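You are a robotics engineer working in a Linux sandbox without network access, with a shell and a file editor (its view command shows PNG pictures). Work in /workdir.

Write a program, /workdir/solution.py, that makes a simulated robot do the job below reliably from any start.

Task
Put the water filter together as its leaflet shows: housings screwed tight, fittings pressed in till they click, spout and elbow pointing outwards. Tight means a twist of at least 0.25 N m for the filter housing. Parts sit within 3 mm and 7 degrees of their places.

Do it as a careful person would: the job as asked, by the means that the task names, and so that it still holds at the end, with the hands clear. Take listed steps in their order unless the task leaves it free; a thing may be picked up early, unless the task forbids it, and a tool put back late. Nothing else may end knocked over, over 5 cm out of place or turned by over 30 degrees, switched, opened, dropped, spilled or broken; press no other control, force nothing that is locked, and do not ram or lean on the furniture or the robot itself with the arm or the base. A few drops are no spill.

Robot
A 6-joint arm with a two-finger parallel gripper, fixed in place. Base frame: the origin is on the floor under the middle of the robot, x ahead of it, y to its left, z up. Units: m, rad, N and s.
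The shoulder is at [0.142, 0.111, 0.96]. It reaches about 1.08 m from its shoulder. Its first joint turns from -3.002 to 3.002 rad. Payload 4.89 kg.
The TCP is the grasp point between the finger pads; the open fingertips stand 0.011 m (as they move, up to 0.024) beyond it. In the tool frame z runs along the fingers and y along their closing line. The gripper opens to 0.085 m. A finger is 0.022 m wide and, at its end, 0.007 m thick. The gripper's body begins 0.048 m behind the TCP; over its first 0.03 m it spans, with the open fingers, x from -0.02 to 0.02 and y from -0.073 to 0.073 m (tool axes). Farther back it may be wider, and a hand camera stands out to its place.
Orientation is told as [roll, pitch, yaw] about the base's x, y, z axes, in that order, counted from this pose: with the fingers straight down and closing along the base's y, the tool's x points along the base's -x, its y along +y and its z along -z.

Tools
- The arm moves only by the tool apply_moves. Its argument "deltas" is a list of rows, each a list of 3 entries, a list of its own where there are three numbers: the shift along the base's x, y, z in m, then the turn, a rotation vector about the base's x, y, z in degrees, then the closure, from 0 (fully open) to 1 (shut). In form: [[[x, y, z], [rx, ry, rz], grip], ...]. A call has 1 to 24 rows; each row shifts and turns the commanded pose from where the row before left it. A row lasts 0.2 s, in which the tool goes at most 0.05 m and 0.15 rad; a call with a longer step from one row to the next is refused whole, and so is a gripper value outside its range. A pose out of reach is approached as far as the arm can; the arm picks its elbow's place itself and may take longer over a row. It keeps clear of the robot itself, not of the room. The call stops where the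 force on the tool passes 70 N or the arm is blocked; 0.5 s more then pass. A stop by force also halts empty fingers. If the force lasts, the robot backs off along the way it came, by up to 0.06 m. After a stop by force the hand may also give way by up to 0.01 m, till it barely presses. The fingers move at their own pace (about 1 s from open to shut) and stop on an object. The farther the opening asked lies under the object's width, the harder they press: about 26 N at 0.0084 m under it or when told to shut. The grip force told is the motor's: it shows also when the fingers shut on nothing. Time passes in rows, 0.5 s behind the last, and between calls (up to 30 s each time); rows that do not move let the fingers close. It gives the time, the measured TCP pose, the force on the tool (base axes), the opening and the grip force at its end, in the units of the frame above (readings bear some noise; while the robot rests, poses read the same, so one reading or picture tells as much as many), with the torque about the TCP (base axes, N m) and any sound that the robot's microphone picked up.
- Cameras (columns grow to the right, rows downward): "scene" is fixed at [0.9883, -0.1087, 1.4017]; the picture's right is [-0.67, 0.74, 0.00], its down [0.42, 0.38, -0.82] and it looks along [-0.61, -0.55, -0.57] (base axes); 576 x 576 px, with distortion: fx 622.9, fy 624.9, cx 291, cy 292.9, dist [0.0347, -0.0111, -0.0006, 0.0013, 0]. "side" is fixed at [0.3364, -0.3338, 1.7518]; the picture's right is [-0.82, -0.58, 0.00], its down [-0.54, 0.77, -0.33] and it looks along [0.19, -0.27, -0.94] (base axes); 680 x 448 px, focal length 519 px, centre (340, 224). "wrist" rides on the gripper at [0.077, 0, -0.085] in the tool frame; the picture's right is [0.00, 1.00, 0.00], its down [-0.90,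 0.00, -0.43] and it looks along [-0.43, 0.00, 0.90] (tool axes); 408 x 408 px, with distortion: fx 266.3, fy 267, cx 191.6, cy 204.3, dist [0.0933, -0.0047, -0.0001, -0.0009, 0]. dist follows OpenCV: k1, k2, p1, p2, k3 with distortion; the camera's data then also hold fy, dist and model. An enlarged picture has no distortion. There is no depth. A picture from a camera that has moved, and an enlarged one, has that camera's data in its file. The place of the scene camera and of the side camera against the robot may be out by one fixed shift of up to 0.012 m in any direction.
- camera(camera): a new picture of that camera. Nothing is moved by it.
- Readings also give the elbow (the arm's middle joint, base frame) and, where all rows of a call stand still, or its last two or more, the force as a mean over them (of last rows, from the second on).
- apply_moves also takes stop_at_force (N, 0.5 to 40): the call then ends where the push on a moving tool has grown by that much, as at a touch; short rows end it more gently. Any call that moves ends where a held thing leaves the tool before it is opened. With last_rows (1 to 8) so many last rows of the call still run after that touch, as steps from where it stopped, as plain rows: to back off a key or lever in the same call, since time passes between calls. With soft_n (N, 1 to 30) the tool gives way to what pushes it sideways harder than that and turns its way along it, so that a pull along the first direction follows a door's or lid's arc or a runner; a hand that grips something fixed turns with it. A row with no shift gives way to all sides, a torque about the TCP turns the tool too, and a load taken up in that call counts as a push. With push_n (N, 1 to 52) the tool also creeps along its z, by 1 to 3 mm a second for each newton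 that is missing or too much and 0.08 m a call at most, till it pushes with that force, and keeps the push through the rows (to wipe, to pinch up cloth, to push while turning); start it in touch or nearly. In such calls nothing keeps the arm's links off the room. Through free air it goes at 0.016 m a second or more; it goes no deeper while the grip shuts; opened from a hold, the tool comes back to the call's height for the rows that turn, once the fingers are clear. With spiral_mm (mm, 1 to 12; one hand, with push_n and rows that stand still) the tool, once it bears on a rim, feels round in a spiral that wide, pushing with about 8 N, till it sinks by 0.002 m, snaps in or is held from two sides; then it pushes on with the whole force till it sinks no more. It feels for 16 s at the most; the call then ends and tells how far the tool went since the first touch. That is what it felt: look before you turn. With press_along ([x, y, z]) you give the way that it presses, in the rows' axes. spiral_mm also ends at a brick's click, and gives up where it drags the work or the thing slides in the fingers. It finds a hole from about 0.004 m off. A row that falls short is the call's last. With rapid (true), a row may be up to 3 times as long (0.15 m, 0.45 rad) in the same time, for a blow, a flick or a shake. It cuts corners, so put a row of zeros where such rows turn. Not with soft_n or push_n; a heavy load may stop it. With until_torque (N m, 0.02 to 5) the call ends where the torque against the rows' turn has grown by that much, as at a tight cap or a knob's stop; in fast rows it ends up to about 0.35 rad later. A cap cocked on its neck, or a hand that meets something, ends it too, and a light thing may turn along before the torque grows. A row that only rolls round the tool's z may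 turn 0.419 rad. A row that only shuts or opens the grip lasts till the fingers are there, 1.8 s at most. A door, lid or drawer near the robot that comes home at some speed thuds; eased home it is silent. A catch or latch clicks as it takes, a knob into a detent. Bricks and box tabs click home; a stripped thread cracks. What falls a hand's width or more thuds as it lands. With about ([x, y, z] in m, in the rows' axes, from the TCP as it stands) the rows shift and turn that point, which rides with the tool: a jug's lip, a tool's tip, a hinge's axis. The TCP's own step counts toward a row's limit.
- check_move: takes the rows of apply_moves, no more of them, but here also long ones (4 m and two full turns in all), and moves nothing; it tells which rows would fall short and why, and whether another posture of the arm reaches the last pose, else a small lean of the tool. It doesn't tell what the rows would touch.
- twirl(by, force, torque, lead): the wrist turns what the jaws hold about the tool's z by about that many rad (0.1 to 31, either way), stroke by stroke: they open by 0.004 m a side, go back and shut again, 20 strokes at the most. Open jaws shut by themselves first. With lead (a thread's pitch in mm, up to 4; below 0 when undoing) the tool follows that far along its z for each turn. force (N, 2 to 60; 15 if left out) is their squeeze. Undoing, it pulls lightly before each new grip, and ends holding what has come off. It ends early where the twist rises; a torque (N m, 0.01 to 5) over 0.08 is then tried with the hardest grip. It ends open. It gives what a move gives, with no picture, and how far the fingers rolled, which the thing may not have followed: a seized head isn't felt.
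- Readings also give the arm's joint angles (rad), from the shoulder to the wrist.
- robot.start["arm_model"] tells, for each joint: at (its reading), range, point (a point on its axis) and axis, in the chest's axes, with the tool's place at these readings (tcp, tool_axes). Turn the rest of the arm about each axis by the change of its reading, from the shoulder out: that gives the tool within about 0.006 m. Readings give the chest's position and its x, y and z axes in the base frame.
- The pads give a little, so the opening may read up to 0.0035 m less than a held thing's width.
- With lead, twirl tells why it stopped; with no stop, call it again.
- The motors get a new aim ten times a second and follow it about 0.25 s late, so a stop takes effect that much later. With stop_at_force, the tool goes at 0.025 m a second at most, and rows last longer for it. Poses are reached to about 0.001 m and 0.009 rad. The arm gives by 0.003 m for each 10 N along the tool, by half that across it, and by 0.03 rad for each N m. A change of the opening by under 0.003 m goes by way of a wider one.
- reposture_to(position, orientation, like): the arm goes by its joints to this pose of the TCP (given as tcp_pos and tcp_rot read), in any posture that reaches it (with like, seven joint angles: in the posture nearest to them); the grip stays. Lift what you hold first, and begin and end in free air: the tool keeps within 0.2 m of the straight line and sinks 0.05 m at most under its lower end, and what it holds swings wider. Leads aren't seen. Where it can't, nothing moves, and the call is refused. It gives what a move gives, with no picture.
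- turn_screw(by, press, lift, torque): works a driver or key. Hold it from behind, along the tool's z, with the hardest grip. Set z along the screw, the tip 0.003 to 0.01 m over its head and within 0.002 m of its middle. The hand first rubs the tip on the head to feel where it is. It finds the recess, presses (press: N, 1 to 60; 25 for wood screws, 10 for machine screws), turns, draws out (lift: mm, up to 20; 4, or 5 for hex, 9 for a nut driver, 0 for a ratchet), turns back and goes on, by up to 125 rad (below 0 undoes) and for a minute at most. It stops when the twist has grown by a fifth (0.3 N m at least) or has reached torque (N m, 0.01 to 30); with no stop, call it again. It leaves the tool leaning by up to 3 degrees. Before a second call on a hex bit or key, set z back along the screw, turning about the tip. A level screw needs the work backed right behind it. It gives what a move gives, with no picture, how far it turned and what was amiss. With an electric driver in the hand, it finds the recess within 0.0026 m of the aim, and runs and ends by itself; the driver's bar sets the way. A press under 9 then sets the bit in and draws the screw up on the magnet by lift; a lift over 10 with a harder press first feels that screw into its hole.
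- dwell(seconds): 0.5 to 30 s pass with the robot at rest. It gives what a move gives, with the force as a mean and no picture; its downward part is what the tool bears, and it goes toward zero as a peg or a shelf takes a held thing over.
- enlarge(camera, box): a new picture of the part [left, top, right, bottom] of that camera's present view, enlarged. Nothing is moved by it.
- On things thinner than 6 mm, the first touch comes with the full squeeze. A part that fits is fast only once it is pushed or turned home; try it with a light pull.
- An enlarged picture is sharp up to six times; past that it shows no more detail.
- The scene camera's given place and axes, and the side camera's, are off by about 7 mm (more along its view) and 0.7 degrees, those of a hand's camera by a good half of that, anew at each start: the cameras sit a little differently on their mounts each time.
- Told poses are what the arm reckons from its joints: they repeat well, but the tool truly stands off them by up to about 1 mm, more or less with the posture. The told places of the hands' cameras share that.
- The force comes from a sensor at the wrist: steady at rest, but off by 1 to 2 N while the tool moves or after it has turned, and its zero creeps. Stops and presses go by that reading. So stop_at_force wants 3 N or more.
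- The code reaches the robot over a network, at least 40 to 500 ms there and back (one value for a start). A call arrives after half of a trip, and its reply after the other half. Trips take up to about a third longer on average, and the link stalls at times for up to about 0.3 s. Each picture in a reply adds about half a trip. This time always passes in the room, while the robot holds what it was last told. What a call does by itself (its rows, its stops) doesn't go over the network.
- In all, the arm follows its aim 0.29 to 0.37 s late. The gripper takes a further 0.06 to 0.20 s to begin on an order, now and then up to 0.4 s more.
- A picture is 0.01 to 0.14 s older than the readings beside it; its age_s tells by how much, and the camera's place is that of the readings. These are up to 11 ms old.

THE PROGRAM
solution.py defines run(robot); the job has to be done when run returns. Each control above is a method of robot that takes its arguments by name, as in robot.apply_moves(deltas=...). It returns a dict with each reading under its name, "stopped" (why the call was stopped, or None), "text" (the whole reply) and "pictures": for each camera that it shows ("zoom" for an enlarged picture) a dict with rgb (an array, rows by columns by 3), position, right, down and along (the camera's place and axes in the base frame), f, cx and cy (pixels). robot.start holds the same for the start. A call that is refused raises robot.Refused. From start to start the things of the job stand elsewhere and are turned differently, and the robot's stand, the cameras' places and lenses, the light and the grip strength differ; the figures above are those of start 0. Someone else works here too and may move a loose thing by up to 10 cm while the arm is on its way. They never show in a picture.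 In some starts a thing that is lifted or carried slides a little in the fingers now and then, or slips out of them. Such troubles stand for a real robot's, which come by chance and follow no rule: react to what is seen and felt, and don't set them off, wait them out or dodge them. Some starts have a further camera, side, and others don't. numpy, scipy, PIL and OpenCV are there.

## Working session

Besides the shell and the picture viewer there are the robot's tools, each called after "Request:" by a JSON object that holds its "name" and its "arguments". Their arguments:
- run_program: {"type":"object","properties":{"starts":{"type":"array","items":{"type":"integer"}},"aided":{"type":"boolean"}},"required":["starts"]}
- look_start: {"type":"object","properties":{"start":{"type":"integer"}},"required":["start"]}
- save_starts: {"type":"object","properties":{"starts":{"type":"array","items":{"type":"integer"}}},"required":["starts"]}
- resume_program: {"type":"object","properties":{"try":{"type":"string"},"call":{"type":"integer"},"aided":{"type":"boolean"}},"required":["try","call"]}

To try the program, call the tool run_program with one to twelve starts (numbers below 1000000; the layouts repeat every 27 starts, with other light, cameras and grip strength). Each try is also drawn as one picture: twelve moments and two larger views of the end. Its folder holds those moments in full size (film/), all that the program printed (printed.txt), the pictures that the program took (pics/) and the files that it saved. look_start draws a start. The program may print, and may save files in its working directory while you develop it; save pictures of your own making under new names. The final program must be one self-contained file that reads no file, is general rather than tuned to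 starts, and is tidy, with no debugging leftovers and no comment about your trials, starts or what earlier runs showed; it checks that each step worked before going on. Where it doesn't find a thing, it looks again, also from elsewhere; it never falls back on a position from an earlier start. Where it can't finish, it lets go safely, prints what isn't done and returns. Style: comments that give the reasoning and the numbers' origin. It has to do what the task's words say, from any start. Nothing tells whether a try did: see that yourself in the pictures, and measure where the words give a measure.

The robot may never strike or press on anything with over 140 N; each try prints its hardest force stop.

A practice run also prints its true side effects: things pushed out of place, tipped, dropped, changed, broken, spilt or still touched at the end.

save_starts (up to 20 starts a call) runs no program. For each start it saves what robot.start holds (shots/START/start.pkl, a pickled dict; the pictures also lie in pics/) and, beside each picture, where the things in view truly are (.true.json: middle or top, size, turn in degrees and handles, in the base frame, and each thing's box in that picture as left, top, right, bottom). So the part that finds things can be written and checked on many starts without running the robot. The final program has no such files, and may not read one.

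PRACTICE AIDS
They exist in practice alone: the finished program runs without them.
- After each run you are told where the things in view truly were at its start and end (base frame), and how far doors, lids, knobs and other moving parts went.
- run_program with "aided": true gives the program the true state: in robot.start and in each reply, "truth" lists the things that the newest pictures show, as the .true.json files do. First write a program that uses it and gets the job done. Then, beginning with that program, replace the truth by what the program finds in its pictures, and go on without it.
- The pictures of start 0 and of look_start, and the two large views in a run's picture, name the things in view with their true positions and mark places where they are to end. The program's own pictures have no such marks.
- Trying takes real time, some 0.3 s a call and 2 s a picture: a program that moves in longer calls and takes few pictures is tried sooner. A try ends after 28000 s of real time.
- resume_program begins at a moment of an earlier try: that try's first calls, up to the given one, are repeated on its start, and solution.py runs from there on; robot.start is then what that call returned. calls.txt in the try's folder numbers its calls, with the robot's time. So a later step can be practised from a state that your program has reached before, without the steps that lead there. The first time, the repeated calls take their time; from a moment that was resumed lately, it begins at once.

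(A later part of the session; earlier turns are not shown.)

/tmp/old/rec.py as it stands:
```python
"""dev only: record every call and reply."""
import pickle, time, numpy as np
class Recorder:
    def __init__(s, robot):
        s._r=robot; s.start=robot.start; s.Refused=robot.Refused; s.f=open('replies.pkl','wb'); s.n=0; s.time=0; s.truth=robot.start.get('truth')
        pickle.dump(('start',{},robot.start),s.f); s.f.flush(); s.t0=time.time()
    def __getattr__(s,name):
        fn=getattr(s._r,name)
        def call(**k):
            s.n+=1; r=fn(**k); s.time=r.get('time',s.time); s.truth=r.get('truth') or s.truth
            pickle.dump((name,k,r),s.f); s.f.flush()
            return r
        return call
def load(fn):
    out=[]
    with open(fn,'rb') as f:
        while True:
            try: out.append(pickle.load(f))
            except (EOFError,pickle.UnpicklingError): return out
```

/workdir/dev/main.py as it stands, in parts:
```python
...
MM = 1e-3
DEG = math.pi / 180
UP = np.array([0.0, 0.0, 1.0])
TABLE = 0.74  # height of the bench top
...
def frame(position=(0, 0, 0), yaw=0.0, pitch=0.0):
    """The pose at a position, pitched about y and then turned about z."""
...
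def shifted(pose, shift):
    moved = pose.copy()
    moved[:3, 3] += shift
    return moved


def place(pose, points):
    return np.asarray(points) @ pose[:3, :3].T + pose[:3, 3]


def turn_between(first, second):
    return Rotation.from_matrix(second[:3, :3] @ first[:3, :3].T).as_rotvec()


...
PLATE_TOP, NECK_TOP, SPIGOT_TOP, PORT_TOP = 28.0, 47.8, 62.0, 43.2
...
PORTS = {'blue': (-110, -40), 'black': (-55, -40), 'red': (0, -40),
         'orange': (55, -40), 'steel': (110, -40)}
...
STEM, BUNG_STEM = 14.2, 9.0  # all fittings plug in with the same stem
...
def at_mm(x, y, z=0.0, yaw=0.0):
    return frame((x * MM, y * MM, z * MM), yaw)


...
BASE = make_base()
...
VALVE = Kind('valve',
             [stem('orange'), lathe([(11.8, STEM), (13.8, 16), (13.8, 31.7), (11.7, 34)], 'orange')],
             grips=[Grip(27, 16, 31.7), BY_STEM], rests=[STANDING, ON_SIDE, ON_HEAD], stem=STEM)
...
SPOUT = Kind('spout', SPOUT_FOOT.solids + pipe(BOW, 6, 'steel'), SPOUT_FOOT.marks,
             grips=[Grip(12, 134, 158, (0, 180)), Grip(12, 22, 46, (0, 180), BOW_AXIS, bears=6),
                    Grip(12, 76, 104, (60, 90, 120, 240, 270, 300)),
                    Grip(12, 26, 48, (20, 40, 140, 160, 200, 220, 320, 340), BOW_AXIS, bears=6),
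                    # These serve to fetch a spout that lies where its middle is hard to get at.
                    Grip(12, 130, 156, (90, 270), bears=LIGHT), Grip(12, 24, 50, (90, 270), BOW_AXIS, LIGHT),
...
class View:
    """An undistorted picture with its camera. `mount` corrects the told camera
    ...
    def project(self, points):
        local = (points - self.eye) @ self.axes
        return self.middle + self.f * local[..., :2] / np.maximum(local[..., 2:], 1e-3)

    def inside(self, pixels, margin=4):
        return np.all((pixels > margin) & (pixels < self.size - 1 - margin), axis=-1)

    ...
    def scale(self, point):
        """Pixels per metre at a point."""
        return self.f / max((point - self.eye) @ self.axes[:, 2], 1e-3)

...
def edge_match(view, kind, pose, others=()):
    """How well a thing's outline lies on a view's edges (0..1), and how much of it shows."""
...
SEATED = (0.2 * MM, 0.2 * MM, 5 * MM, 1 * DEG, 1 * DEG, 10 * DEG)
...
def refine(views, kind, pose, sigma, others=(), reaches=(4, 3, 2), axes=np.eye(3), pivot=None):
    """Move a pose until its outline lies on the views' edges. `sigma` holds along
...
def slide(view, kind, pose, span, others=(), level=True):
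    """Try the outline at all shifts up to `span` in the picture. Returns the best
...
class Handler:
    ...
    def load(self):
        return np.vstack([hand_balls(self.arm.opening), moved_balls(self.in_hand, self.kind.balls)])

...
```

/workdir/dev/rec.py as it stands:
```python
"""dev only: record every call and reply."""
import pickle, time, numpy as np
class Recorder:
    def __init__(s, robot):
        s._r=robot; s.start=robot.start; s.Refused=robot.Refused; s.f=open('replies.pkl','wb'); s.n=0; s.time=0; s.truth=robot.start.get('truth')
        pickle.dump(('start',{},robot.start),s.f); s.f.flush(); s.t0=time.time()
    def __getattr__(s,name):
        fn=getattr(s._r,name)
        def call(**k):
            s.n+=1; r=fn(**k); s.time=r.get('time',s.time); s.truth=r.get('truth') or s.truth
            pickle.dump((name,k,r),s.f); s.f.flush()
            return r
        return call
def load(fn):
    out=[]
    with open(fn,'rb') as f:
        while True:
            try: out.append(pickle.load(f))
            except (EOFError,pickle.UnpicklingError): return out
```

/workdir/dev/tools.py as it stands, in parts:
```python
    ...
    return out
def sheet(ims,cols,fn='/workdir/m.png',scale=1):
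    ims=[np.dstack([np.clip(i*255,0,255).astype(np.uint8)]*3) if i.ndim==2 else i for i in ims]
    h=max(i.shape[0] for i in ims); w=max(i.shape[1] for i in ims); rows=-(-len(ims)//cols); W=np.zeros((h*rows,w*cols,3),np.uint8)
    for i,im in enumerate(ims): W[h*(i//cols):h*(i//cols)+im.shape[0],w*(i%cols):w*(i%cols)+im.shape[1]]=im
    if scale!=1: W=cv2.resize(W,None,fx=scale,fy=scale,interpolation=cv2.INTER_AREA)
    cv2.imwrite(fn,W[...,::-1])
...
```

View /workdir/runs/040_start103/film.png

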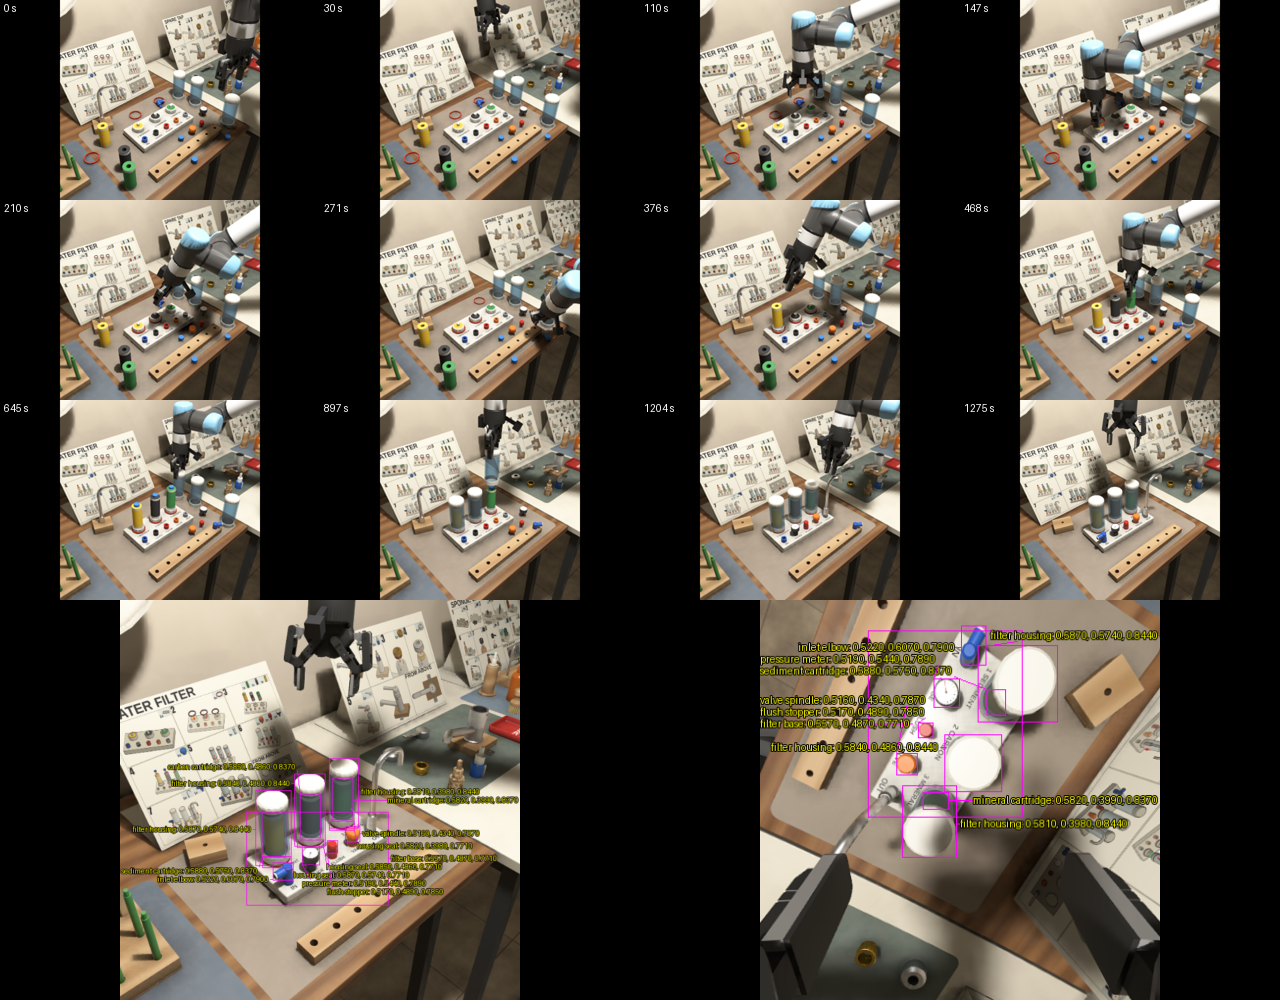

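```bash
cd /workdir/dev; cat > t_end.py <<'E'
"""t_end.py run start... : last film frame and the program's last close-up of the spout"""
import sys,glob,cv2,numpy as np
ims=[]
for s in sys.argv[2:]:
    d=f'/workdir/runs/{sys.argv[1]}_start{s}'
    a=cv2.imread(sorted(glob.glob(d+'/film/*.png'))[-1]); h,w=a.shape[:2]; a=cv2.resize(a[int(.15*h):int(.85*h),int(.15*w):int(.85*w)],(400,400),interpolation=cv2.INTER_CUBIC)
    b=cv2.resize(cv2.imread(sorted(glob.glob(d+'/pics/*.png'),key=lambda f:int(f.split('/')[-1].split('_')[0]))[-1]),(400,400),interpolation=cv2.INTER_AREA)
    cv2.putText(a,s,(4,18),0,.7,(0,255,0),2); ims.append(np.hstack([a,b]))
if len(ims)%2: ims.append(ims[0]*0)
cv2.imwrite('/workdir/m.png',np.vstack([np.hstack(ims[i:i+2]) for i in range(0,len(ims),2)]))
E
python3 t_end.py 040 25 26 100 101 102 103
```

```text
(no output)
```

View /workdir/m.png

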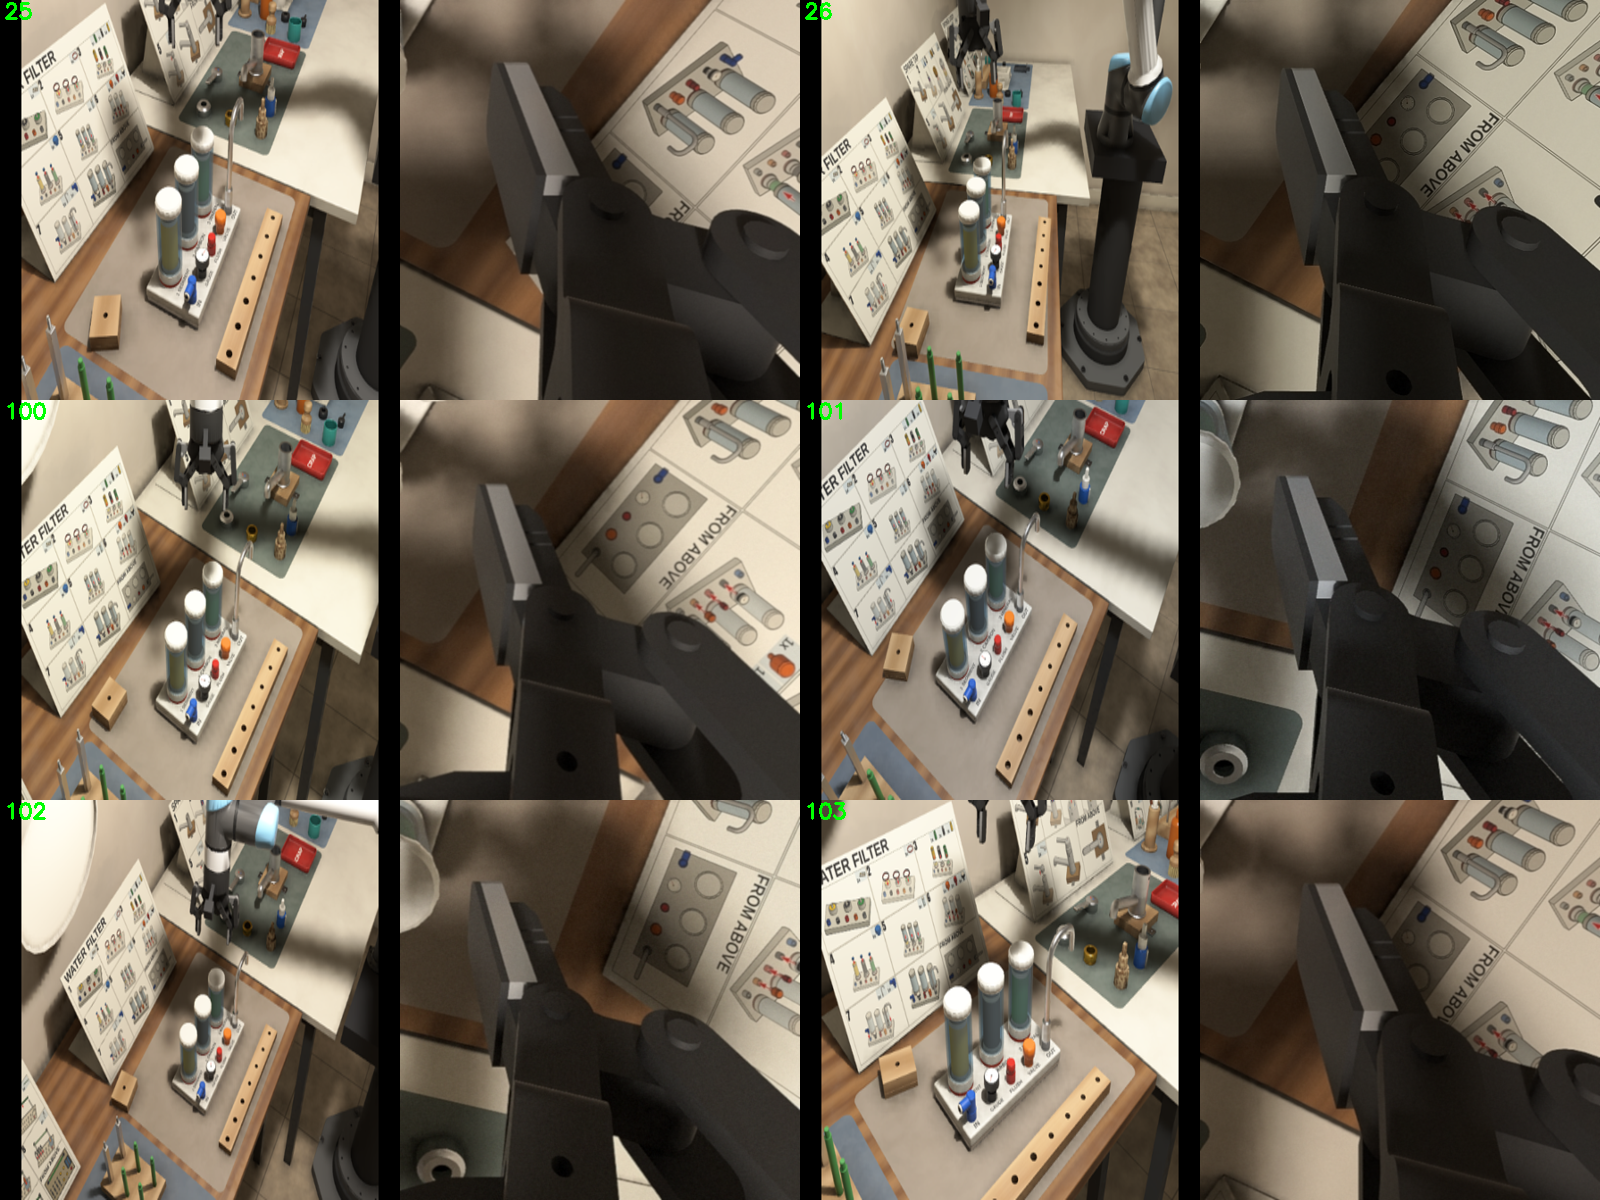

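Request:
{"name": "run_program", "arguments": {"starts": [104,105,108,109,110,111]}}

```text
start 104: the program ran to its end; ended at 1292 s after 559 calls; force stops 0; side effects: none; picture: runs/041_start104/film.png
truly, at the start (base frame, m): filter base middle [0.445, -0.6, 0.771], turned 180.0 degrees; housing seal middle [0.538, -0.751, 0.743], turned -172.0 degrees; sediment cartridge middle [0.653, -0.513, 0.789], turned 65.0 degrees; cartridge bung middle [0.74, -0.669, 0.749], turned -180.0 degrees; housing seal middle [0.44, -0.755, 0.743], turned -174.0 degrees; carbon cartridge middle [0.674, -0.67, 0.789], turned -42.0 degrees; cartridge bung middle [0.427, -0.495, 0.749], turned 37.0 degrees; housing seal middle [0.343, -0.75, 0.743], turned -173.0 degrees; mineral cartridge middle [0.734, -0.588, 0.789], turned 177.0 degrees; cartridge bung middle [0.491, -0.382, 0.749], turned 55.0 degrees; filter housing middle [0.199, -0.521, 0.809], turned 56.0 degrees; filter housing middle [0.238, -0.616, 0.809], turned 170.0 degrees; filter housing middle [0.242, -0.726, 0.809], turned -105.0 degrees; inlet elbow middle [0.534, -0.749, 0.751], turned -18.0 degrees; pressure meter middle [0.652, -0.42, 0.76], turned -63.0 degrees; flush stopper middle [0.53, -0.5, 0.756], turned -82.0 degrees
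truly, at the end (base frame, m): filter base middle [0.444, -0.599, 0.771], turned -180.0 degrees; housing seal middle [0.356, -0.626, 0.771], turned -110.0 degrees; sediment cartridge middle [0.533, -0.625, 0.837], turned 48.0 degrees; cartridge bung middle [0.357, -0.627, 0.886], turned 139.0 degrees; housing seal middle [0.533, -0.625, 0.771], turned -159.0 degrees; carbon cartridge middle [0.445, -0.626, 0.837], turned -58.0 degrees; cartridge bung middle [0.533, -0.624, 0.886], turned 59.0 degrees; housing seal middle [0.444, -0.626, 0.771], turned 173.0 degrees; mineral cartridge middle [0.357, -0.627, 0.837], turned 148.0 degrees; cartridge bung middle [0.445, -0.626, 0.886], turned 54.0 degrees; filter housing middle [0.444, -0.626, 0.844], turned 67.0 degrees; filter housing middle [0.532, -0.625, 0.844], turned -178.0 degrees; filter housing middle [0.356, -0.626, 0.844], turned -91.0 degrees; inlet elbow middle [0.562, -0.557, 0.79], turned -179.0 degrees; pressure meter middle [0.499, -0.558, 0.789], turned 175.0 degrees; flush stopper middle [0.444, -0.559, 0.785], turned -98.0 degrees
The filter is assembled.

start 105: the program ran to its end; ended at 1303 s after 559 calls; force stops 0; side effects: none; picture: runs/041_start105/film.png
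truly, at the start (base frame, m): filter base middle [0.539, 0.477, 0.771], turned -83.0 degrees; housing seal middle [0.754, 0.542, 0.743], turned -30.0 degrees; sediment cartridge middle [0.756, 0.467, 0.789], turned 106.0 degrees; cartridge bung middle [0.621, 0.68, 0.749], turned -137.0 degrees; housing seal middle [0.67, 0.478, 0.743], turned -170.0 degrees; carbon cartridge middle [0.502, 0.68, 0.789], turned 30.0 degrees; cartridge bung middle [0.329, 0.616, 0.749], turned 161.0 degrees; housing seal middle [0.67, 0.384, 0.743], turned 94.0 degrees; mineral cartridge middle [0.428, 0.739, 0.789], turned -97.0 degrees; cartridge bung middle [0.422, 0.64, 0.749], turned -35.0 degrees; filter housing middle [0.637, 0.206, 0.809], turned 166.0 degrees; filter housing middle [0.525, 0.264, 0.809], turned -95.0 degrees; filter housing middle [0.683, 0.287, 0.809], turned -87.0 degrees; inlet elbow middle [0.41, 0.264, 0.749], turned 50.0 degrees; pressure meter middle [0.677, 0.523, 0.752], turned -126.0 degrees; flush stopper middle [0.335, 0.448, 0.756], turned 178.0 degrees
truly, at the end (base frame, m): filter base middle [0.538, 0.476, 0.771], turned -84.0 degrees; housing seal middle [0.555, 0.567, 0.771], turned -36.0 degrees; sediment cartridge middle [0.556, 0.567, 0.837], turned 113.0 degrees; cartridge bung middle [0.556, 0.566, 0.886], turned -132.0 degrees; housing seal middle [0.574, 0.392, 0.771], turned -178.0 degrees; carbon cartridge middle [0.565, 0.479, 0.837], turned 16.0 degrees; cartridge bung middle [0.565, 0.479, 0.886], turned 173.0 degrees; housing seal middle [0.564, 0.479, 0.771], turned 155.0 degrees; mineral cartridge middle [0.574, 0.392, 0.837], turned -138.0 degrees; cartridge bung middle [0.574, 0.392, 0.886], turned -16.0 degrees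; filter housing middle [0.574, 0.392, 0.844], turned -176.0 degrees; filter housing middle [0.565, 0.479, 0.844], turned -93.0 degrees; filter housing middle [0.555, 0.567, 0.844], turned -78.0 degrees; inlet elbow middle [0.485, 0.59, 0.79], turned -84.0 degrees; pressure meter middle [0.492, 0.527, 0.789], turned 100.0 degrees; flush stopper middle [0.498, 0.472, 0.785], turned 160.0 degrees
The filter is assembled.

start 108: the program ran to its end; ended at 1296 s after 594 calls; force stops 0; side effects: none; picture: runs/041_start108/film.png
truly, at the start (base frame, m): filter base middle [0.462, -0.661, 0.771], turned 1.0 degrees; housing seal middle [0.439, -0.829, 0.743], turned -57.0 degrees; sediment cartridge middle [0.626, -0.461, 0.789], turned -9.0 degrees; cartridge bung middle [0.538, -0.524, 0.749], turned 61.0 degrees; housing seal middle [0.35, -0.812, 0.743], turned -27.0 degrees; carbon cartridge middle [0.674, -0.726, 0.789], turned 112.0 degrees; cartridge bung middle [0.485, -0.821, 0.749], turned 136.0 degrees; housing seal middle [0.216, -0.825, 0.743], turned -139.0 degrees; mineral cartridge middle [0.733, -0.547, 0.789], turned -125.0 degrees; cartridge bung middle [0.297, -0.646, 0.749], turned -169.0 degrees; filter housing middle [0.135, -0.508, 0.809], turned -10.0 degrees; filter housing middle [0.204, -0.644, 0.809], turned 75.0 degrees; filter housing middle [0.226, -0.728, 0.809], turned -9.0 degrees; inlet elbow middle [0.639, -0.595, 0.749], turned -80.0 degrees; pressure meter middle [0.264, -0.56, 0.76], turned -112.0 degrees; flush stopper middle [0.287, -0.812, 0.756], turned 102.0 degrees
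truly, at the end (base frame, m): filter base middle [0.462, -0.661, 0.771], turned 0.0 degrees; housing seal middle [0.55, -0.633, 0.771], turned -86.0 degrees; sediment cartridge middle [0.374, -0.634, 0.837], turned -26.0 degrees; cartridge bung middle [0.374, -0.634, 0.886], turned 73.0 degrees; housing seal middle [0.462, -0.634, 0.771], turned -55.0 degrees; carbon cartridge middle [0.462, -0.634, 0.837], turned 88.0 degrees; cartridge bung middle [0.55, -0.635, 0.886], turned 88.0 degrees; housing seal middle [0.374, -0.633, 0.771], turned -169.0 degrees; mineral cartridge middle [0.55, -0.634, 0.837], turned -140.0 degrees; cartridge bung middle [0.462, -0.635, 0.886], turned 155.0 degrees; filter housing middle [0.55, -0.634, 0.844], turned 11.0 degrees; filter housing middle [0.374, -0.633, 0.844], turned 75.0 degrees; filter housing middle [0.462, -0.634, 0.844], turned 5.0 degrees; inlet elbow middle [0.343, -0.7, 0.79], turned 1.0 degrees; pressure meter middle [0.407, -0.7, 0.789], turned 29.0 degrees; flush stopper middle [0.462, -0.701, 0.785], turned -84.0 degrees
The filter is assembled.

start 109: the program ran to its end; ended at 1258 s after 601 calls; force stops 0; side effects: none; picture: runs/041_start109/film.png
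truly, at the start (base frame, m): filter base middle [0.559, 0.507, 0.771], turned -88.0 degrees; housing seal middle [0.691, 0.583, 0.743], turned 170.0 degrees; sediment cartridge middle [0.523, 0.686, 0.789], turned 107.0 degrees; cartridge bung middle [0.55, 0.755, 0.749], turned -71.0 degrees; housing seal middle [0.701, 0.493, 0.743], turned 93.0 degrees; carbon cartridge middle [0.6, 0.698, 0.789], turned -174.0 degrees; cartridge bung middle [0.36, 0.742, 0.749], turned 150.0 degrees; housing seal middle [0.722, 0.338, 0.743], turned 175.0 degrees; mineral cartridge middle [0.425, 0.744, 0.789], turned 176.0 degrees; cartridge bung middle [0.677, 0.421, 0.749], turned -85.0 degrees; filter housing middle [0.476, 0.283, 0.809], turned -66.0 degrees; filter housing middle [0.38, 0.253, 0.809], turned -97.0 degrees; filter housing middle [0.623, 0.298, 0.809], turned -113.0 degrees; inlet elbow middle [0.34, 0.593, 0.749], turned 121.0 degrees; pressure meter middle [0.451, 0.356, 0.76], turned 15.0 degrees; flush stopper middle [0.334, 0.41, 0.756], turned 116.0 degrees
truly, at the end (base frame, m): filter base middle [0.559, 0.506, 0.771], turned -89.0 degrees; housing seal middle [0.586, 0.507, 0.771], turned 171.0 degrees; sediment cartridge middle [0.583, 0.595, 0.837], turned 94.0 degrees; cartridge bung middle [0.587, 0.507, 0.886], turned -94.0 degrees; housing seal middle [0.584, 0.595, 0.771], turned 96.0 degrees; carbon cartridge middle [0.586, 0.507, 0.837], turned 174.0 degrees; cartridge bung middle [0.583, 0.595, 0.886], turned 122.0 degrees; housing seal middle [0.588, 0.419, 0.771], turned -141.0 degrees; mineral cartridge middle [0.589, 0.419, 0.837], turned 150.0 degrees; cartridge bung middle [0.588, 0.419, 0.886], turned 58.0 degrees; filter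 housing middle [0.584, 0.595, 0.844], turned -57.0 degrees; filter housing middle [0.588, 0.419, 0.844], turned -95.0 degrees; filter housing middle [0.586, 0.507, 0.844], turned -113.0 degrees; inlet elbow middle [0.516, 0.623, 0.79], turned -89.0 degrees; pressure meter middle [0.517, 0.56, 0.789], turned -25.0 degrees; flush stopper middle [0.519, 0.505, 0.785], turned 88.0 degrees
bung: a bung seems to have moved
The filter is assembled.

start 110: the program ran to its end; ended at 1283 s after 551 calls; force stops 0; side effects: none; picture: runs/041_start110/film.png
truly, at the start (base frame, m): filter base middle [0.445, -0.65, 0.771], turned -180.0 degrees; housing seal middle [0.505, -0.831, 0.743], turned 113.0 degrees; sediment cartridge middle [0.63, -0.716, 0.789], turned 53.0 degrees; cartridge bung middle [0.721, -0.69, 0.749], turned 65.0 degrees; housing seal middle [0.402, -0.795, 0.743], turned 16.0 degrees; carbon cartridge middle [0.685, -0.549, 0.789], turned -131.0 degrees; cartridge bung middle [0.405, -0.436, 0.749], turned 126.0 degrees; housing seal middle [0.251, -0.833, 0.743], turned 87.0 degrees; mineral cartridge middle [0.698, -0.468, 0.789], turned -160.0 degrees; cartridge bung middle [0.491, -0.553, 0.749], turned 27.0 degrees; filter housing middle [0.2, -0.485, 0.809], turned -174.0 degrees; filter housing middle [0.219, -0.586, 0.809], turned -69.0 degrees; filter housing middle [0.171, -0.69, 0.809], turned -3.0 degrees; inlet elbow middle [0.243, -0.732, 0.749], turned -24.0 degrees; pressure meter middle [0.302, -0.766, 0.76], turned 37.0 degrees; flush stopper middle [0.604, -0.462, 0.763], turned 151.0 degrees
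truly, at the end (base frame, m): filter base middle [0.445, -0.648, 0.771], turned 179.0 degrees; housing seal middle [0.356, -0.673, 0.771], turned 98.0 degrees; sediment cartridge middle [0.532, -0.677, 0.837], turned 54.0 degrees; cartridge bung middle [0.357, -0.673, 0.886], turned 35.0 degrees; housing seal middle [0.532, -0.678, 0.771], turned 33.0 degrees; carbon cartridge middle [0.444, -0.675, 0.837], turned -152.0 degrees; cartridge bung middle [0.532, -0.678, 0.886], turned 154.0 degrees; housing seal middle [0.445, -0.675, 0.771], turned 99.0 degrees; mineral cartridge middle [0.357, -0.673, 0.837], turned 168.0 degrees; cartridge bung middle [0.444, -0.675, 0.886], turned 33.0 degrees; filter housing middle [0.356, -0.673, 0.844], turned -150.0 degrees; filter housing middle [0.532, -0.677, 0.844], turned -59.0 degrees; filter housing middle [0.444, -0.675, 0.844], turned 17.0 degrees; inlet elbow middle [0.564, -0.611, 0.79], turned 178.0 degrees; pressure meter middle [0.501, -0.61, 0.789], turned -11.0 degrees; flush stopper middle [0.446, -0.608, 0.785], turned 149.0 degrees
The filter is assembled.

start 111: the program ran to its end; ended at 1376 s after 629 calls; force stops 0; side effects: none; picture: runs/041_start111/film.png
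truly, at the start (base frame, m): filter base middle [0.441, -0.571, 0.771], turned 1.0 degrees; housing seal middle [0.508, -0.767, 0.743], turned 73.0 degrees; sediment cartridge middle [0.713, -0.677, 0.789], turned -43.0 degrees; cartridge bung middle [0.54, -0.704, 0.749], turned -6.0 degrees; housing seal middle [0.423, -0.745, 0.743], turned 178.0 degrees; carbon cartridge middle [0.665, -0.575, 0.789], turned -129.0 degrees; cartridge bung middle [0.492, -0.7, 0.749], turned -58.0 degrees; housing seal middle [0.637, -0.67, 0.743], turned 86.0 degrees; mineral cartridge middle [0.669, -0.476, 0.789], turned 130.0 degrees; cartridge bung middle [0.427, -0.73, 0.749], turned -12.0 degrees; filter housing middle [0.24, -0.515, 0.809], turned -180.0 degrees; filter housing middle [0.237, -0.611, 0.809], turned 7.0 degrees; filter housing middle [0.261, -0.769, 0.809], turned 150.0 degrees; inlet elbow middle [0.586, -0.392, 0.749], turned 37.0 degrees; pressure meter middle [0.7, -0.398, 0.76], turned 54.0 degrees; flush stopper middle [0.178, -0.627, 0.756], turned 95.0 degrees
truly, at the end (base frame, m): filter base middle [0.441, -0.57, 0.771], turned 1.0 degrees; housing seal middle [0.352, -0.544, 0.771], turned 54.0 degrees; sediment cartridge middle [0.352, -0.545, 0.837], turned -63.0 degrees; cartridge bung middle [0.441, -0.543, 0.886], turned -13.0 degrees; housing seal middle [0.528, -0.543, 0.771], turned -167.0 degrees; carbon cartridge middle [0.441, -0.544, 0.837], turned -146.0 degrees; cartridge bung middle [0.352, -0.545, 0.886], turned -112.0 degrees; housing seal middle [0.441, -0.543, 0.771], turned 160.0 degrees; mineral cartridge middle [0.529, -0.543, 0.837], turned 116.0 degrees; cartridge bung middle [0.529, -0.542, 0.886], turned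 -11.0 degrees; filter housing middle [0.352, -0.544, 0.844], turned -174.0 degrees; filter housing middle [0.44, -0.543, 0.844], turned 21.0 degrees; filter housing middle [0.528, -0.542, 0.844], turned 167.0 degrees; inlet elbow middle [0.323, -0.611, 0.79], turned 0.0 degrees; pressure meter middle [0.386, -0.611, 0.789], turned 161.0 degrees; flush stopper middle [0.441, -0.61, 0.785], turned -79.0 degrees
seal: stopped in row 8: the held thing left the tool; the commanded pose is now the measured one
The filter is assembled.
```

```bash
cd /workdir; md5sum solution.py dev/main.py runs/04[01]_start*/solution.py | cut -c1-32 | sort | uniq -c; cd dev; cat > t_end.py <<'E'
"""t_end.py run start... : the two large end views of each try"""
import sys,cv2,numpy as np
import glob
ims=[]
for s in sys.argv[2:]:
    d=f'/workdir/runs/{sys.argv[1]}_start{s}'
    a=cv2.imread(sorted(glob.glob(d+'/film/*.png'))[-1]); h,w=a.shape[:2]; a=cv2.resize(a[int(.15*h):int(.85*h),int(.15*w):int(.85*w)],(400,400),interpolation=cv2.INTER_CUBIC)
    b=cv2.imread(d+'/film.png')[600:1000,760:1160]
    cv2.putText(a,s,(4,18),0,.7,(0,255,0),2); ims.append(np.hstack([a,b]))
if len(ims)%2: ims.append(ims[0]*0)
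cv2.imwrite('/workdir/m.png',np.vstack([np.hstack(ims[i:i+2]) for i in range(0,len(ims),2)]))
E
python3 t_end.py 041 104 105 108 109 110 111; ls ../runs/041_start104/pics | tail -24 | tr '\n' ' '; cat ../runs/041_start104/pics/$(ls ../runs/041_start104/pics | grep json | tail -1); echo; grep twirl ../runs/041_start104/calls.txt; sed -n '/^class View/,/def project/p' p2_vision.py; sed -n '/^def calibrate/,/^def /p' p2_vision.py
```

```text
     14 2e867bd90323ebc5a068dd7f09a1671e
582_zoom.json 582_zoom.png 585_zoom.json 585_zoom.png 589_zoom.json 589_zoom.png 590_zoom.json 590_zoom.png 594_zoom.json 594_zoom.png 597_zoom.json 597_zoom.png 598_zoom.json 598_zoom.png 605_zoom.json 605_zoom.png 607_zoom.json 607_zoom.png 608_zoom.json 608_zoom.png 609_zoom.json 609_zoom.png 610_zoom.json 610_zoom.png {"position": [0.4583, -0.5955, 1.1907], "right": [0.2566, -0.9665, 0.001], "down": [-0.9406, -0.2495, 0.2303], "along": [-0.2223, -0.06, -0.9731], "f": 542.9, "cx": -12.1, "cy": 12.7, "age_s": 0.033}
313 666.4 s twirl
345 784.4 s twirl
378 908.3 s twirl
class View:
    """An undistorted picture with its camera. `mount` corrects the told camera
    pose, `gains` undo the colour cast and `hand` lists solids that block the view."""

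    def __init__(self, picture, mount=np.eye(4), gains=(1, 1, 1), hand=()):
        left, _, right = np.linalg.svd(np.column_stack(
            [picture['right'], picture['down'], picture['along']]))
        self.told = frame(picture['position'])
        self.told[:3, :3] = left @ right
        self.rgb, self.f = picture['rgb'], picture['f']
        self.middle = np.array([picture['cx'], picture['cy']])
        if 'dist' in picture:
            lens = np.array([[self.f, 0, picture['cx']], [0, picture['fy'], picture['cy']], [0, 0, 1]])
            plain = lens.copy()
            plain[1, 1] = self.f
            self.rgb = cv2.undistort(self.rgb, lens, np.asarray(picture['dist'], float), None, plain)
        self.size = np.array(self.rgb.shape[1::-1])
        self.hand = list(hand)
        self.correct(mount, gains)

    def correct(self, mount, gains):
        self.pose = self.told @ mount
        self.eye, self.axes = self.pose[:3, 3], self.pose[:3, :3]
        self.gains, self.masks = np.asarray(gains, np.float32), None

    def project(self, points):
def calibrate(views, base, others=()):
    """Fit the hand camera's error on its mount together with the base's pose.
    Views at several turns of the wrist tell the two apart. The priors are the
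    task's figures for the hand camera: about 4 mm, more along its view, and
    0.4 degrees."""
    sigma = (4 * MM, 4 * MM, 8 * MM) + (0.5 * DEG,) * 3 + (20 * MM, 20 * MM, 5 * DEG)
    mount, so_far, sightings = np.eye(4), np.zeros(9), []
    # Each view first finds the base by itself, since they may disagree by 1 cm.
    for view in views:
        seen_at = refine([view], BASE, slide(view, BASE, base, 15 * MM, others)[1], FREE, others,
                         (6, 4, 3, 2))
        score, share = match(view, BASE, seen_at, others)
        if score > 0.4 and share > 0.4:
            sightings.append((view, inv(view.pose) @ seen_at))
    if len(sightings) < 3:
        raise Trouble('saw too little of the base to calibrate the camera')
    for number, reach in enumerate((8, 8, 3, 2, 2)):
        rows, offsets, weights = [], [], []
        for view, from_camera in sightings:
            view.correct(mount, view.gains)
            seen_at = view.pose @ from_camera if number < 2 else base
            points, gradient, offset, weight = edge_equations(view, BASE, seen_at, others, min(reach, 3))
            wanted = place(base @ inv(seen_at), points)
            offsets.append(offset + np.sum(gradient * (points - wanted), axis=1))
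            weights.append(weight)
            rows.append(np.hstack([-gradient @ view.axes,
                                   -np.cross(points - view.eye, gradient) @ view.axes,
                                   gradient[:, :2], np.cross(points - base[:3, 3], gradient)[:, 2:]]))
        change = solve(np.vstack(rows), np.concatenate(offsets), np.concatenate(weights),
                       sigma, so_far, reach)
        so_far += change
        mount = mount @ twist(change[:3], change[3:6])
        base = twist((*change[6:8], 0), (0, 0, change[8]), base[:3, 3]) @ base
    return mount, base


def white_gains(views, base):
```

View /workdir/m.png

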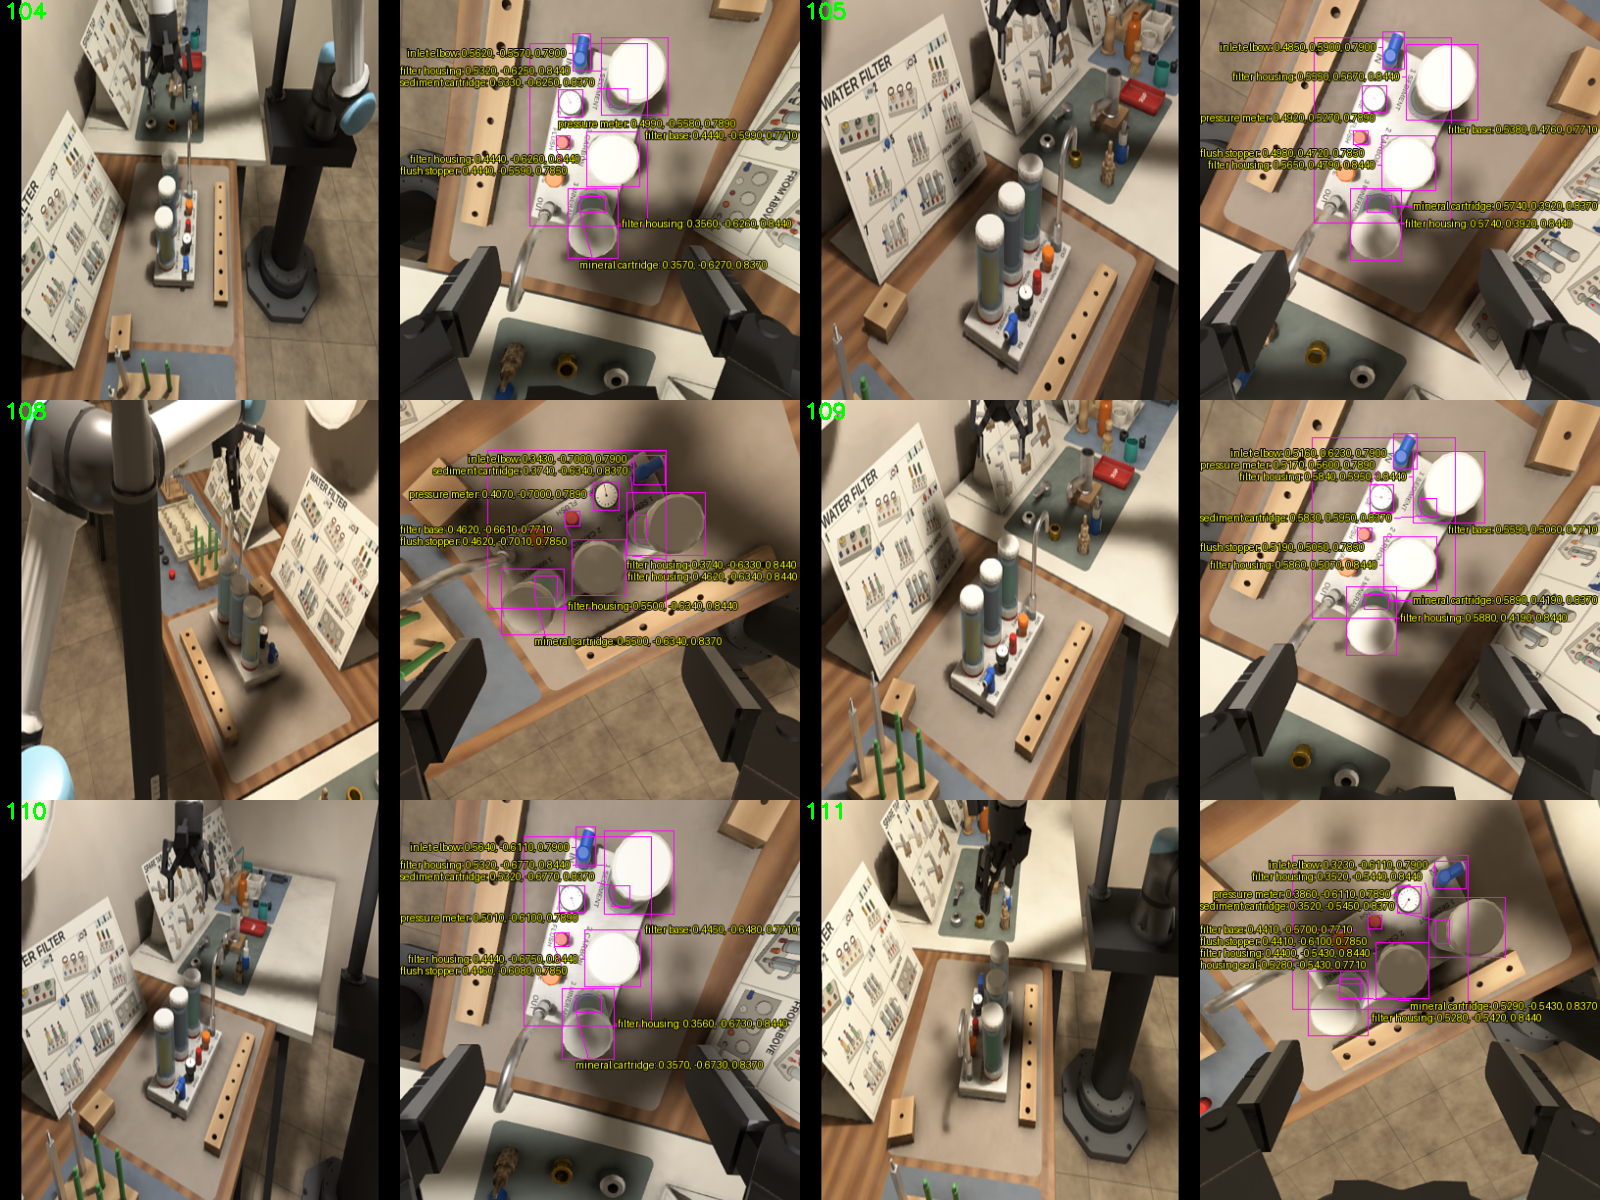

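```bash
cd /workdir/dev; cat > x.py <<'E'
from tools import *
import glob,json
# true end pose of the base (x, y, degrees) as the runs reported it
T={'040_start25':(.541,.543,-90),'040_start26':(.547,.545,-91),'040_start100':(.549,.444,-91),'040_start101':(.396,-.663,179),'040_start102':(.445,-.599,179),'040_start103':(.557,.487,-92),
'041_start104':(.444,-.599,180),'041_start105':(.538,.476,-84),'041_start108':(.462,-.661,0),'041_start109':(.559,.506,-89),'041_start110':(.445,-.648,179),'041_start111':(.441,-.570,1)}
ims=[]
for run,(x,y,a) in T.items():
    base=frame((x,y,TABLE),a*DEG); fs=sorted(glob.glob(f'/workdir/runs/{run}/pics/*.json'),key=lambda f:int(f.split('/')[-1].split('_')[0]))[-45:]; V=[]
    for f in fs:
        p=json.load(open(f)); p['rgb']=cv2.imread(f[:-4]+'png')[...,::-1].copy(); V.append(View(p))
    out=run; 
    for kind,paint in ((SPOUT,'steel'),(VALVE,'orange')):
        home=base@at_mm(*PORTS[paint],PORT_TOP-STEM); best=[]
        for v in V:
            c=place(home,kind.centre)
            if not v.inside(v.project(c)) or v.scale(c)<(1200 if kind is SPOUT else 2500): continue
            if norm(v.project(c)-v.size/2)>.12*v.size[0]: continue
            b=refine([v],BASE,slide(v,BASE,base,12*MM,level=False)[1],(6*MM,6*MM,6*MM,.4*DEG,.4*DEG,.4*DEG),(),(6,4,3,2)); h=b@at_mm(*PORTS[paint],PORT_TOP-STEM)
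            for yaw in (range(-15,16,3) if kind is SPOUT else (0,)):
              for rise in (0,3,6):
                q=refine([v],kind,shifted(h,rise*MM*UP)@frame(yaw=yaw*DEG),SEATED if kind is VALVE else (1.5*MM,1.5*MM,2*MM,1*DEG,1*DEG,10*DEG),(),(6,4,3,2),pivot=(0,0,0))
                best.append((edge_match(v,kind,q)[0],len(best),turn_between(h,q)/DEG,(q-h)[:3,3]/MM,v))
        if not best: out+=f' | {kind.name} no view'; ims.append(np.zeros((260,260,3),np.uint8)); continue
        s,_,t,d,v=max(best); out+=' | %s score %.2f heading %+.1f tilt %.1f off %s'%(kind.name,s,t[2]*(kind is SPOUT),norm(t[:2]),d.round(1))
        im=cv2.resize(v.rgb[...,::-1].copy(),(260,260),interpolation=cv2.INTER_AREA); cv2.putText(im,run[9:],(4,16),0,.6,(0,255,0),2); ims.append(im)
    print(out,flush=True)
cv2.imwrite('/workdir/m.png',np.vstack([np.hstack(ims[i:i+6]) for i in range(0,24,6)]))
E
OMP_NUM_THREADS=1 python3 x.py
```

```text
040_start25 | spout score 0.67 heading +0.4 tilt 1.6 off [ 0.5  1.4 -1.6] | valve score 0.55 heading -0.0 tilt 2.0 off [ 0.2 -0.2  1. ]
040_start26 | spout score 0.59 heading -3.9 tilt 0.3 off [-0.9  0.  -0.4] | valve score 0.79 heading -0.0 tilt 1.5 off [-0.1 -0.   2.2]
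040_start100 | spout score 0.78 heading -0.3 tilt 0.6 off [ 2.4 -1.4  2.8] | valve score 0.40 heading -0.0 tilt 2.5 off [ 0.  -0.2  3.6]
040_start101 | spout score 0.85 heading -2.8 tilt 0.3 off [-1.9 -0.2  0. ] | valve no view
040_start102 | spout score 0.75 heading -0.0 tilt 0.7 off [ 0.7  0.9 -0.7] | valve score 0.34 heading +0.0 tilt 1.1 off [0.  0.1 3.8]
040_start103 | spout score 0.57 heading +0.6 tilt 0.3 off [ 1.9  1.1 -0. ] | valve score 0.37 heading -0.0 tilt 2.7 off [ 0.1 -0.2  3.3]
041_start104 | spout score 0.75 heading -0.2 tilt 0.5 off [ 0.9  0.4 -0.5] | valve score 0.70 heading +0.0 tilt 0.6 off [-0.  -0.1  0.3]
041_start105 | spout score 0.69 heading -4.3 tilt 0.5 off [-0.3 -0.   2.3] | valve score 0.73 heading -0.0 tilt 1.0 off [-0.1 -0.   1.2]
041_start108 | spout score 0.87 heading -0.8 tilt 0.3 off [-1.3 -1.6 -2. ] | valve no view
041_start109 | spout score 0.72 heading +1.1 tilt 1.0 off [-0.   0.6 -4.3] | valve no view
041_start110 | spout score 0.67 heading +0.5 tilt 0.8 off [-0.6  1.1  6.2] | valve score 0.76 heading +0.0 tilt 1.8 off [-0.2 -0.   0.2]
041_start111 | spout score 0.71 heading -1.8 tilt 0.5 off [ 0.7 -0.9  3.7] | valve no view
```

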